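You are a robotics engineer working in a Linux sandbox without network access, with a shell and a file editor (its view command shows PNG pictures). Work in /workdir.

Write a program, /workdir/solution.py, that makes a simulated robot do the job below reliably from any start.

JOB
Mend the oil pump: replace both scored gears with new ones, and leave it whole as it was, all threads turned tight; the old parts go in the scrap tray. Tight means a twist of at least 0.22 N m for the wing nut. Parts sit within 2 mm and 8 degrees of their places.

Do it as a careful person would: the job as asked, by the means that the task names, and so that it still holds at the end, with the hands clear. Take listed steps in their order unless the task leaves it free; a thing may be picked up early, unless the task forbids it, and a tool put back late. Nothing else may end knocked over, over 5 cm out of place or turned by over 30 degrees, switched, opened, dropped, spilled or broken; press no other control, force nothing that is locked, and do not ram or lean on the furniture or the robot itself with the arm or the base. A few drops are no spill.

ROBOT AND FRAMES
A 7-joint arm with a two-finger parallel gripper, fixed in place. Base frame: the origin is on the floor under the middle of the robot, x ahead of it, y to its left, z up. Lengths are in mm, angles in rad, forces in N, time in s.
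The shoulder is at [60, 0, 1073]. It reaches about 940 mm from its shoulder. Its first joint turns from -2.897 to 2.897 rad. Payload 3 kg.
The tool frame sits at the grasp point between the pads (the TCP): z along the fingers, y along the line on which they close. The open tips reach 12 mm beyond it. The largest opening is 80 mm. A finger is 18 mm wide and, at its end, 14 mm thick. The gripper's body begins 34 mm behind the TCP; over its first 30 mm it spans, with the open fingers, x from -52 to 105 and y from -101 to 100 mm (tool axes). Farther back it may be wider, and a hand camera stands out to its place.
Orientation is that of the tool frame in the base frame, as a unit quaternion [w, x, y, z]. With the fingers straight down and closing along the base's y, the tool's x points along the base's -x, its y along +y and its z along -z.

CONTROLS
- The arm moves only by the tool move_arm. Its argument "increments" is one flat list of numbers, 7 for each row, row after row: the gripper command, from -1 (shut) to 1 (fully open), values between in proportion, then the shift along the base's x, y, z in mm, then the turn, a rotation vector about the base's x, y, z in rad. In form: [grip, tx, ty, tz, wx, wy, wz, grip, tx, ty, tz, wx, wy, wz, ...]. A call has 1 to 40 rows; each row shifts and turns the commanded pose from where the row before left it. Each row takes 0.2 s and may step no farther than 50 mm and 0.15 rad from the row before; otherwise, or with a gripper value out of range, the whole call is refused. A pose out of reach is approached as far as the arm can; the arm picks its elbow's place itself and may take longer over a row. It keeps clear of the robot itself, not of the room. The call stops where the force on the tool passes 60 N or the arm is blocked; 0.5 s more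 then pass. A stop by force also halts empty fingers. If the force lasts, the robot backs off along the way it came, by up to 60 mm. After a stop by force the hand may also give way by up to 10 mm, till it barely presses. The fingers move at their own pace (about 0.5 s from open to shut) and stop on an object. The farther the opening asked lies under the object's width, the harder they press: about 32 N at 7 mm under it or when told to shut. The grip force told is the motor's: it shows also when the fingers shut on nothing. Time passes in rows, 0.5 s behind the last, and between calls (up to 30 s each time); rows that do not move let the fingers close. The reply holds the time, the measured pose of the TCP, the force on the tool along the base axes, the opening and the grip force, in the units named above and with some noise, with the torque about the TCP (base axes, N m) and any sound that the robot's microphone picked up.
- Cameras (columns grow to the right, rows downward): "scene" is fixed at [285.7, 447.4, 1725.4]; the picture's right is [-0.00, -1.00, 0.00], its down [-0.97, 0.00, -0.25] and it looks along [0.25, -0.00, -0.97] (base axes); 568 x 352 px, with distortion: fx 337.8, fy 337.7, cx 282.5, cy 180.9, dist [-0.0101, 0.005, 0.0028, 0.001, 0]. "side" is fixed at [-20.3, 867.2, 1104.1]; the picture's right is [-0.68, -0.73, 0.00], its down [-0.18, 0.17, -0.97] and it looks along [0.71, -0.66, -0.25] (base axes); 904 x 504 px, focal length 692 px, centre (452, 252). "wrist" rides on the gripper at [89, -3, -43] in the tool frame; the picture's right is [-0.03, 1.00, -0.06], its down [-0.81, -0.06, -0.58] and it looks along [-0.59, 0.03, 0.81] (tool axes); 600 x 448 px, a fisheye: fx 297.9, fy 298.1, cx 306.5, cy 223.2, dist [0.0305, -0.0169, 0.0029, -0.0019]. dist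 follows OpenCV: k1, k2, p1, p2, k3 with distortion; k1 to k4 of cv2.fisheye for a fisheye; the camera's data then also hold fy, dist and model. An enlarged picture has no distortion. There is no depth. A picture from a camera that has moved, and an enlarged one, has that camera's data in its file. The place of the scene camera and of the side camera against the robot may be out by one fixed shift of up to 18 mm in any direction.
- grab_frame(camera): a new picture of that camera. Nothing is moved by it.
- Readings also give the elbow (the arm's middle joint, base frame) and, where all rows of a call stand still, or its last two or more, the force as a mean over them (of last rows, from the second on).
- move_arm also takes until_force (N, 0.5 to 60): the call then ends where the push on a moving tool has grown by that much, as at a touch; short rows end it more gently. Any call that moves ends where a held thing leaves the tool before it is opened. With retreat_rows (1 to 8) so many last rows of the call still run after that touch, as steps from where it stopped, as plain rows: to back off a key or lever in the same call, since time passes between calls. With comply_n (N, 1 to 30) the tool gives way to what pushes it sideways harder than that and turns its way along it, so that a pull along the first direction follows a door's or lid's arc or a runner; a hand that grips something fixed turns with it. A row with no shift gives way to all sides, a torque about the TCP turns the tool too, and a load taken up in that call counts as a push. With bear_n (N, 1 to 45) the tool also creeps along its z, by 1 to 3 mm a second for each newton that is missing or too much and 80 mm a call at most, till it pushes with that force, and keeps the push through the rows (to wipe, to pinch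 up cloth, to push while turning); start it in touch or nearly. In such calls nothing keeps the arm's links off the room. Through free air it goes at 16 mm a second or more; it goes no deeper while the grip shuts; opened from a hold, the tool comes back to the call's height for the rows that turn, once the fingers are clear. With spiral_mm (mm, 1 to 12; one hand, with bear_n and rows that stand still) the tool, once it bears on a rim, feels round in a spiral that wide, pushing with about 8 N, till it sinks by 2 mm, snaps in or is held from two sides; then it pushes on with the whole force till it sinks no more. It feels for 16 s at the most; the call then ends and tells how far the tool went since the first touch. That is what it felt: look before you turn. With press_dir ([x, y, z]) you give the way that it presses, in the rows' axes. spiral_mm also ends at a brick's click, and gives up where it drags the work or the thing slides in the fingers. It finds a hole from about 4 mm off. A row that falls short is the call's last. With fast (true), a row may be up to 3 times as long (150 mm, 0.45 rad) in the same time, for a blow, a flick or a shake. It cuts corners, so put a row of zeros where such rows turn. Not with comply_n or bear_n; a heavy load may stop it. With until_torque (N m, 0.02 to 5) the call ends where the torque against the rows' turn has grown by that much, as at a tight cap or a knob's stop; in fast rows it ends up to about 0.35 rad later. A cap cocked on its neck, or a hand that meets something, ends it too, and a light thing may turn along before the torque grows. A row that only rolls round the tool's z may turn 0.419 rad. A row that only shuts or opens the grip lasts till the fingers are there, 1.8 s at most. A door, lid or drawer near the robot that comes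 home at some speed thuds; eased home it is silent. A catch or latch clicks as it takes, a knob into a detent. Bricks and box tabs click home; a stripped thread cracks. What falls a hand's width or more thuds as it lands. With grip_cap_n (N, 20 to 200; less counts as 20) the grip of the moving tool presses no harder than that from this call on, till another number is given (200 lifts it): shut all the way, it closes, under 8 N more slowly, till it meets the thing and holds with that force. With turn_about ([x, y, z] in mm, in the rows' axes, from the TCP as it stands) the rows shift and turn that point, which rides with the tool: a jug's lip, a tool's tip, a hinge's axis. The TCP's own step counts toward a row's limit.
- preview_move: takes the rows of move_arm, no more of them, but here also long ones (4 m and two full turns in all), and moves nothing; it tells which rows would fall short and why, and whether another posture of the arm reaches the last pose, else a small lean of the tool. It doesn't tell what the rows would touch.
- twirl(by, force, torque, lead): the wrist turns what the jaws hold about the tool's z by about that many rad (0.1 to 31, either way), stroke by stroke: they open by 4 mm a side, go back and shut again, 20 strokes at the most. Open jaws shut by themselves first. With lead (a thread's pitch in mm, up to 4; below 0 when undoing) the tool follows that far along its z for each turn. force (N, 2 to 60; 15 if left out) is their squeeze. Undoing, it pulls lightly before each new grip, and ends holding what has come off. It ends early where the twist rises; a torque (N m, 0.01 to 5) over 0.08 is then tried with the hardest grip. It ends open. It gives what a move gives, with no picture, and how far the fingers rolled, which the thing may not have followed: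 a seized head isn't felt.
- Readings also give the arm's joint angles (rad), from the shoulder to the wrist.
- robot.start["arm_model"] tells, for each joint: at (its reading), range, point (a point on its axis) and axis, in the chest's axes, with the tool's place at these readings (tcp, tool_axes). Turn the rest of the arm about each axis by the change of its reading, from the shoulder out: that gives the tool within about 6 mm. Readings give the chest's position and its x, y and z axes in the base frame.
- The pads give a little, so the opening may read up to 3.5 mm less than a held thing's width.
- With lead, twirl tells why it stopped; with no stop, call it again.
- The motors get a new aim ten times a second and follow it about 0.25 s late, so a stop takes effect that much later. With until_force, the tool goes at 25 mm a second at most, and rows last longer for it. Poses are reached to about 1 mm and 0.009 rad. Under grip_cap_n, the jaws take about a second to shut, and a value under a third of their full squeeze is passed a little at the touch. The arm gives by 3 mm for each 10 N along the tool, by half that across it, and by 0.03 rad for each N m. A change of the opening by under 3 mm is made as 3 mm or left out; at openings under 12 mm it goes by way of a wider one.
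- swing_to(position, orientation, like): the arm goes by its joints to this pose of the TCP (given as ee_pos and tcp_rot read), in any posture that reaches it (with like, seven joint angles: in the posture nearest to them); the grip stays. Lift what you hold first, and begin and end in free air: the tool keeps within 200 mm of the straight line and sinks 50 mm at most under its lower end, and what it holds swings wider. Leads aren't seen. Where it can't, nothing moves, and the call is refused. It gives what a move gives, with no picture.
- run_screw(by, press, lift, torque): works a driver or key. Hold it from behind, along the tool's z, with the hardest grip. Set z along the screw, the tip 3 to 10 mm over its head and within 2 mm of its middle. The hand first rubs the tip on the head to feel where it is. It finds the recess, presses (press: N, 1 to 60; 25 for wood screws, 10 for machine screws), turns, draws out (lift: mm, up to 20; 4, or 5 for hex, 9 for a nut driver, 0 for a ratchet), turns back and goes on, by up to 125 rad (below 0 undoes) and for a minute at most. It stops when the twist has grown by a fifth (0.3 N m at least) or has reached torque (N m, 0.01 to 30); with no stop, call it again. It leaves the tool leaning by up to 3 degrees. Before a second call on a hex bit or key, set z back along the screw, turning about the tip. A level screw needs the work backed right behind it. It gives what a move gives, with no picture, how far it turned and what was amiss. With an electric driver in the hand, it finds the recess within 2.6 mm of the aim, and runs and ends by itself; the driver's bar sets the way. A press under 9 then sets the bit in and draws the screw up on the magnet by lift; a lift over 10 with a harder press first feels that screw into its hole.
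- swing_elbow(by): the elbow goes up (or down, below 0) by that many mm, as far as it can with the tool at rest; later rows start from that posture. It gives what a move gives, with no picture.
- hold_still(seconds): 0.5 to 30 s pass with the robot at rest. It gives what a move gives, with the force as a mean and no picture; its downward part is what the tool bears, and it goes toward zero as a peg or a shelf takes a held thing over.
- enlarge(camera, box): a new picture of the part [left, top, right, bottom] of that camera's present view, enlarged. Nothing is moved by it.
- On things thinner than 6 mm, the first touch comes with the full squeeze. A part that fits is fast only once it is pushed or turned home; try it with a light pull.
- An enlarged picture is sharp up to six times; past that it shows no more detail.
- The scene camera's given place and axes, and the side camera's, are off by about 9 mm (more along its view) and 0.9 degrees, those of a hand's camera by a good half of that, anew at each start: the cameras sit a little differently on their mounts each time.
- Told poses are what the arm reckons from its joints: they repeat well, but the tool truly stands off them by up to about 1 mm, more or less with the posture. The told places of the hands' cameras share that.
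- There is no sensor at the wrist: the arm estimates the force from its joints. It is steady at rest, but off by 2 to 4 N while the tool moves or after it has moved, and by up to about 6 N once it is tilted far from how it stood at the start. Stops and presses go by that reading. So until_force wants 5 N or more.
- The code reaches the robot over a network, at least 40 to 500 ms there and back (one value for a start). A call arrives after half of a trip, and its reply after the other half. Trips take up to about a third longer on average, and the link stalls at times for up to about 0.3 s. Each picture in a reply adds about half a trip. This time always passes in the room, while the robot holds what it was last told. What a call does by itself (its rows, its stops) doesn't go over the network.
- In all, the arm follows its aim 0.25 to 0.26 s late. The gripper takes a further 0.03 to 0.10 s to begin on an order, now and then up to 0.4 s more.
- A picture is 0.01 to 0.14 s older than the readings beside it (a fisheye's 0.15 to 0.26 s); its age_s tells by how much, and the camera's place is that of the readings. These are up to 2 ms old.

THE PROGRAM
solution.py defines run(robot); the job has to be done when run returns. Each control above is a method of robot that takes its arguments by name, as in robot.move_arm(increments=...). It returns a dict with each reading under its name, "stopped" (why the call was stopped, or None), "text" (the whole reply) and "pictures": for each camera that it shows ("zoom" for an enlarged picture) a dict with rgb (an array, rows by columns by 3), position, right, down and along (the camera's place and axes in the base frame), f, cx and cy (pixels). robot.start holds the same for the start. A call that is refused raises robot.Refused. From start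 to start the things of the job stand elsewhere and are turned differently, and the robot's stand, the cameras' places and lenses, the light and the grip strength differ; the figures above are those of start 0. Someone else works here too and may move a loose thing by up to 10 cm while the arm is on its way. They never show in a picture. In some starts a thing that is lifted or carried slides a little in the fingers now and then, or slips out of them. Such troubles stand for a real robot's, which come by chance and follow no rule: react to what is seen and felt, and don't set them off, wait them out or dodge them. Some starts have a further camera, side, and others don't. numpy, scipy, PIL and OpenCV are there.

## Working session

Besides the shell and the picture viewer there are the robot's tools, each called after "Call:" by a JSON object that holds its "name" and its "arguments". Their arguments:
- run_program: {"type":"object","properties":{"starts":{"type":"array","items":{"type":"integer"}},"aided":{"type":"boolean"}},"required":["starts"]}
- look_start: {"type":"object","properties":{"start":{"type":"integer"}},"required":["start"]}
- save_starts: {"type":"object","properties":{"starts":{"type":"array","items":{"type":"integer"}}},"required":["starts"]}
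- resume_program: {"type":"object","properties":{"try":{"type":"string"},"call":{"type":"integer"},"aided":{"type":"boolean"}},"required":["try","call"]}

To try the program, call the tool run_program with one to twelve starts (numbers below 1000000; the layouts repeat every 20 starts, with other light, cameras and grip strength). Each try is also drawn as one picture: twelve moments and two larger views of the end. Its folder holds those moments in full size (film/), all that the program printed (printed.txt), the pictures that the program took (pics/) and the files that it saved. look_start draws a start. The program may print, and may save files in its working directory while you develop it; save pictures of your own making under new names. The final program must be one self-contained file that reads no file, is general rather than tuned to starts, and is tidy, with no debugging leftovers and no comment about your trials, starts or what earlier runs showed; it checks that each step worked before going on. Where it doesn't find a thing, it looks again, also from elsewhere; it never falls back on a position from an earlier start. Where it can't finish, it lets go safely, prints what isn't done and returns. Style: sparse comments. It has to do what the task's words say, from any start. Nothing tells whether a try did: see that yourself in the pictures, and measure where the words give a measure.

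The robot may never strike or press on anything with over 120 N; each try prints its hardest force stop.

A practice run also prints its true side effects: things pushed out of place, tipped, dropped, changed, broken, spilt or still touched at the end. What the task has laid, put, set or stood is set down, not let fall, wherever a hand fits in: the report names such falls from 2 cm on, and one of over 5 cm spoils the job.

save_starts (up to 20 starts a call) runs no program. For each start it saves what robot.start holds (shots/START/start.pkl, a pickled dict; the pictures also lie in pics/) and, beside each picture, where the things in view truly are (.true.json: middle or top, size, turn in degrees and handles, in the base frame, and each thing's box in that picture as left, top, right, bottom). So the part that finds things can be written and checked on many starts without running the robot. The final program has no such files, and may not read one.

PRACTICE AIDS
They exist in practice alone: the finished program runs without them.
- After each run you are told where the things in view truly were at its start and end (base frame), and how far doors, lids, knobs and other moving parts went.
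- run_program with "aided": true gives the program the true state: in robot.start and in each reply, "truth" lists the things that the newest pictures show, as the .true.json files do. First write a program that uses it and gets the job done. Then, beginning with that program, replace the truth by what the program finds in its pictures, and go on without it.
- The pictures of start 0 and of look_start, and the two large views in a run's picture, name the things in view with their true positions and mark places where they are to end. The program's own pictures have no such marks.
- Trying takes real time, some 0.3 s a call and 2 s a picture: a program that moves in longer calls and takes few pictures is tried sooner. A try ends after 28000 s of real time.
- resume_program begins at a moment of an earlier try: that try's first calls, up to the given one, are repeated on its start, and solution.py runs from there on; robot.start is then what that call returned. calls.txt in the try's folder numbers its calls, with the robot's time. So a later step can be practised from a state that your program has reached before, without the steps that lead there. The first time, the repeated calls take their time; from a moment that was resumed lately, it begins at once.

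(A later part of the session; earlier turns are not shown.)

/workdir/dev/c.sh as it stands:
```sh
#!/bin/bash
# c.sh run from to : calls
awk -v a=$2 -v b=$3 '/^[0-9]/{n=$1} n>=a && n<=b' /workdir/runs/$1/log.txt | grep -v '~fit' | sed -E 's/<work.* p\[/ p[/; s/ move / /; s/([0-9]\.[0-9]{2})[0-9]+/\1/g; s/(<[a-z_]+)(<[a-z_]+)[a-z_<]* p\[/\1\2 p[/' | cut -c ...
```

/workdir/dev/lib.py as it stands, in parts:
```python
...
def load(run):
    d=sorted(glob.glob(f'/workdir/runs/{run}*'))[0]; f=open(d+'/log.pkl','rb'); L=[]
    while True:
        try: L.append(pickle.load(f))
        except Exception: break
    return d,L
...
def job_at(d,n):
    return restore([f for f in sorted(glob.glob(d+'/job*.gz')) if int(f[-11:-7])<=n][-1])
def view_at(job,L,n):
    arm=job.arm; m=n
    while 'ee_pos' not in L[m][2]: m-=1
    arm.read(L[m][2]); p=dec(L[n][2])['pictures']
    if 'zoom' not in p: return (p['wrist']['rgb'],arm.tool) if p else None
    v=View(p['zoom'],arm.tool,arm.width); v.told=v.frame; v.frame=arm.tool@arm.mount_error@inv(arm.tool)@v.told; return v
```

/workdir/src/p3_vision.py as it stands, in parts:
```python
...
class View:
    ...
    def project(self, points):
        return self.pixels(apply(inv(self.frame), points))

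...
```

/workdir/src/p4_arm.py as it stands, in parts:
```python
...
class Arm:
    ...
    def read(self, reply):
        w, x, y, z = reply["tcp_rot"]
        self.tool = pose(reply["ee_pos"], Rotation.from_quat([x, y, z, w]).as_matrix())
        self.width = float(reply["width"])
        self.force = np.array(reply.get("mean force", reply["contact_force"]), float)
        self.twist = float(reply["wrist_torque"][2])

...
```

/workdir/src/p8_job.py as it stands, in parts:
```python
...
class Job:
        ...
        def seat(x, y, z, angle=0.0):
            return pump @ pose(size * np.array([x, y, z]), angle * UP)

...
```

```bash
cd /workdir && dev/c.sh 014_start9 801 822 130 | grep -v 'prev\|enla'; dev/c.sh 014_start9 577 583 130 | grep -v 'prev\|enla';  dev/c.sh 014_start9 610 616 130 | grep -v 'prev\|enla'; python3 - <<'E'
exec(open('/workdir/dev/lib.py').read())
d,L=load('014_start9'); job=job_at(d,800); print(job.nuts[1].seat[:3,3], job.size)
print(L[764][2]['text'][:330]); print(L[176][2]['text'][:330])
import re
for a,b in ((650,760),(830,925),(1000,1090),(45,165),(190,270),(295,410)):
    t=[r['wrist_torque'][2] for n,kw,r in L[a:b] if n=='move_arm' and abs(kw['increments'][6])>.09 and r['width']<15]; print(round(np.mean(t),2),round(np.std(t),2),end=' | ')
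E
```

```text
   # in hand wing nut 0.77 [ 0.06  0.   -0.07] [-0.02  0.15  0.71]
802 t1140 move<settle<insert p[521.1,296.2,834.3] F[1.0,-0.3,-0.8] Tz0.01 w13.5 q7 -1.02  
803 t1141 settle<insert<fit_nut p[521.4,296.0,835.4] F[1.3,-0.3,-0.8] Tz-0.03 w13.5 q7 -1.02  
804 t1142 settle<insert<fit_nut p[522.2,296.1,835.3] F[0.6,-0.2,-0.8] Tz-0.04 w13.5 q7 -1.02  
805 t1143 settle<insert<fit_nut p[522.1,295.0,834.3] F[0.6,-0.8,-0.4] Tz-0.1 w13.5 q7 -1.02  
806 t1144 settle<insert<fit_nut p[521.3,296.1,834.1] F[0.5,-0.1,-0.8] Tz0.01 w13.5 q7 -1.02  
807 t1145 move<touch_down<insert p[521.1,296.3,829.2] F[0.2,-0.2,0.9] Tz0.02 w13.5 q7 -1.02 {'until_force': 10} ['stopped in row 4
   # insert wing nut 8.22
808 t1147 move<shift<insert p[521.1,296.2,834.0] F[0.6,-0.4,-0.1] Tz0.04 w13.5 q7 -1.02  
   # in hand wing nut 0.77 [0.16 0.01 0.22] [ 0.05  0.11 -0.6 ]
810 t1148 move<settle<insert p[521.1,296.3,834.0] F[0.4,0.1,-0.1] Tz-0.01 w13.5 q7 -1.01  
811 t1148 settle<insert<fit_nut p[521.1,296.2,834.0] F[0.4,-0.2,-0.1] Tz-0.02 w13.5 q7 -1.01  
812 t1149 settle<insert<fit_nut p[522.0,295.1,833.9] F[-0.1,-0.4,0.2] Tz0.03 w13.5 q7 -1.01  
813 t1150 settle<insert<fit_nut p[521.4,296.1,833.7] F[0.1,-0.3,0.5] Tz-0.03 w13.5 q7 -1.01  
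814 t1152 move<touch_down<insert p[521.1,295.8,823.7] F[0.0,-0.7,-0.4] Tz-0.04 w13.5 q7 -1.01 {'until_force': 10} ['stopped in row
   # insert wing nut 2.50
815 t1153 move<shift<insert p[521.4,296.2,828.9] F[-0.2,0.1,-1.7] Tz-0.06 w13.5 q7 -1.01  
   # in hand wing nut 0.78 [ 0.05 -0.    0.17] [ 0.03  0.25 -0.31]
817 t1154 move<settle<insert p[521.3,296.2,828.7] F[-0.1,-0.4,-1.3] Tz-0.13 w13.5 q7 -1.05  
818 t1155 settle<insert<fit_nut p[521.4,296.4,829.6] F[-0.2,0.5,-1.6] Tz-0.17 w13.5 q7 -1.05  
819 t1156 settle<insert<fit_nut p[521.7,295.8,829.1] F[-1.6,3.0,-0.2] Tz-0.14 w13.5 q7 -1.05  
820 t1157 settle<insert<fit_nut p[521.6,295.8,829.0] F[-1.5,1.9,0.5] Tz-0.11 w13.5 q7 -1.05  
821 t1158 move<touch_down<insert p[521.5,295.7,823.8] F[-0.8,1.0,-1.2] Tz0.02 w13.5 q7 -1.04 {'until_force': 10} 
822 t1159 move<touch_down<insert p[521.4,295.7,823.8] F[-1.1,0.4,-0.1] Tz0.02 w13.5 q7 -1.04 {'until_force': 7} ['stopped in row 4
   # insert wing nut 2.43
577 t820 move<settle<insert p[524.9,339.9,844.9] F[0.1,-3.7,-0.4] Tz-0.14 w11.2 q7 -0.51  
578 t821 settle<insert<fit_gear p[525.0,339.6,844.8] F[0.2,-3.8,-0.4] Tz-0.13 w11.2 q7 -0.51  
579 t824 move<touch_down<insert p[525.5,339.6,809.1] F[-1.2,-2.3,-1.1] Tz0.04 w11.2 q7 -0.47 {'until_force': 10} 
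580 t826 move<touch_down<insert p[525.2,339.6,807.2] F[0.0,-4.1,0.9] Tz0.03 w11.2 q7 -0.46 {'until_force': 7} ['stopped in row 6: 
   # insert new gear 0.70
581 t827 grip<release<fit_gear p[525.3,339.6,807.2] F[0.4,-3.9,0.9] Tz0.02 w21.1 q7 -0.46  
582 t829 move<release<fit_gear p[525.6,339.5,839.5] F[-0.1,-1.3,-1.5] Tz0.03 w21.1 q7 -0.50  
610 t860 move<settle<insert p[514.2,352.2,842.2] F[2.0,-0.2,-1.4] Tz-0.11 w22.4 q7 -1.04  
611 t861 settle<insert<fit_cover p[514.2,352.1,842.3] F[2.0,-0.5,-1.8] Tz-0.11 w22.4 q7 -1.03  
612 t862 settle<insert<fit_cover p[513.8,351.8,842.7] F[2.2,-0.2,-1.1] Tz-0.11 w22.4 q7 -1.05  
613 t864 move<touch_down<insert p[514.2,351.4,817.2] F[1.2,-2.2,0.6] Tz-0.11 w22.4 q7 -1.02 {'until_force': 10} 
614 t867 move<touch_down<insert p[514.1,351.6,813.7] F[0.6,-2.5,2.9] Tz-0.16 w22.4 q7 -1.02 {'until_force': 7} ['stopped in row 8:
   # insert cover -0.23
615 t868 grip<release<fit_cover p[514.0,351.3,813.5] F[1.2,-2.5,0.6] Tz-0.08 w32.2 q7 -1.02  
616 t869 move<release<fit_cover p[513.4,351.2,845.6] F[-0.1,-0.6,1.0] Tz-0.05 w32.2 q7 -1.05  
[521.71 295.74 799.79] 0.9748760162581277
time: 1098.3
ee_pos: [458.8, 365.9, 815.0]
tcp_rot: [-0.002, -0.498, 0.867, -0.002]
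contact_force: [0.5, -2.1, 0.4]
wrist_torque: [-0.1, 0.25, -0.28]
width: 13.5
gripper_force: 45.0
joint angles: [-0.26, 0.759, 0.976, 2.168, -0.979, 0.763, 0.34]
elbow: [319.9, 1.0, 1270.1]
joints allow a turn about the tool's z of: [3.142, -4.01
time: 265.6
ee_pos: [347.2, 405.1, 748.3]
tcp_rot: [0.003, -0.396, 0.918, -0.002]
contact_force: [0.2, -1.8, 2.5]
wrist_torque: [0.09, -0.17, 0.05]
width: 13.5
gripper_force: 45.8
joint angles: [0.37, 0.613, 0.476, 2.302, -0.792, 0.386, 0.707]
elbow: [272.0, 123.1, 1289.0]
joints allow a turn about the tool's z of: [2.793, -4.53
-0.0 0.08 | -0.01 0.06 | 0.01 0.07 | -0.02 0.09 | -0.05 0.08 | -0.05 0.08 | 
```

```bash
cd /workdir && python3 - <<'E'
exec(open('/workdir/dev/lib.py').read())
import re
for run in ('014_start9','014_start0'):
    d,L=load(run)
    J=np.array([r['joint angles']+[r['elbow'][2]] for n,kw,r in L if 'elbow' in r]); print(J.min(0),J.max(0)); print(J[::40,2])
    print([(j['range']) for j in L[0][2]['arm_model']['joints']] if 'joints' in L[0][2]['arm_model'] else L[0][2]['arm_model'].keys())
    txt=open(d+'/log.txt').read(); out=[]
    for m in re.finditer(r'^(\d+) t\d+ enla[^\n]*\n(?:   ~[^\n]*\n)*   # spot (\w+ gear|cover) \S+ \[([^\]]*)\]',txt,re.M):
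        n=int(m[1]); job=job_at(d,max(n,60)); v=view_at(job,L,n); p=np.array(m[3].split(),float)
        px=v.project(p+np.random.randn(2000,3)*5).astype(int).clip(0,599); c=v.rgb[px[:,1],px[:,0]].mean(0)
        out.append('%s %.2f/%.2f'%(m[2][:3],np.log(c[0]/c[2]),np.log(c[1]/c[2])))
    print(out)
E
```

```text
[  -1.07   -0.22   -0.26    1.21   -1.61   -0.15   -2.59 1098.1 ] [   1.18    1.45    1.51    2.65    0.47    1.44    1.78 1399.1 ]
[ 0.02 -0.08  0.23  0.92  0.67  0.55  1.09  0.53  0.56  0.54  0.94  0.7   0.84  1.02  0.65  1.11  1.06  1.13  0.94  1.28  1.36  1.36  1.38  1.38]
dict_keys(['at', 'range', 'point', 'axis', 'slides', 'tcp', 'tool_axes'])
['new -0.01/-0.00', 'new -0.02/-0.00', 'cov 0.06/0.05', 'cov 0.05/0.05', 'sco 0.96/0.55', 'sco 0.99/0.47', 'sco 0.95/0.53', 'sco 0.95/0.42', 'new -0.02/-0.01', 'new 0.01/0.01', 'new -0.03/-0.01', 'new 0.01/0.01', 'cov 0.04/0.04', 'cov 0.05/0.05']
[  -0.77   -0.22   -0.03    0.76   -0.92   -0.26   -2.45 1132.  ] [   0.92    1.16    1.05    2.62    0.27    1.46    1.47 1399.  ]
[0.   0.1  0.85 0.25 0.91 0.43 0.92 0.72 0.14]
dict_keys(['at', 'range', 'point', 'axis', 'slides', 'tcp', 'tool_axes'])
['new -0.17/-0.04', 'new -0.14/-0.02', 'cov -0.07/0.03', 'cov -0.09/0.01', 'sco 0.85/0.46', 'sco 0.85/0.35', 'sco 0.80/0.42', 'sco 0.77/0.31', 'new -0.18/-0.05', 'new -0.15/-0.02']
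```

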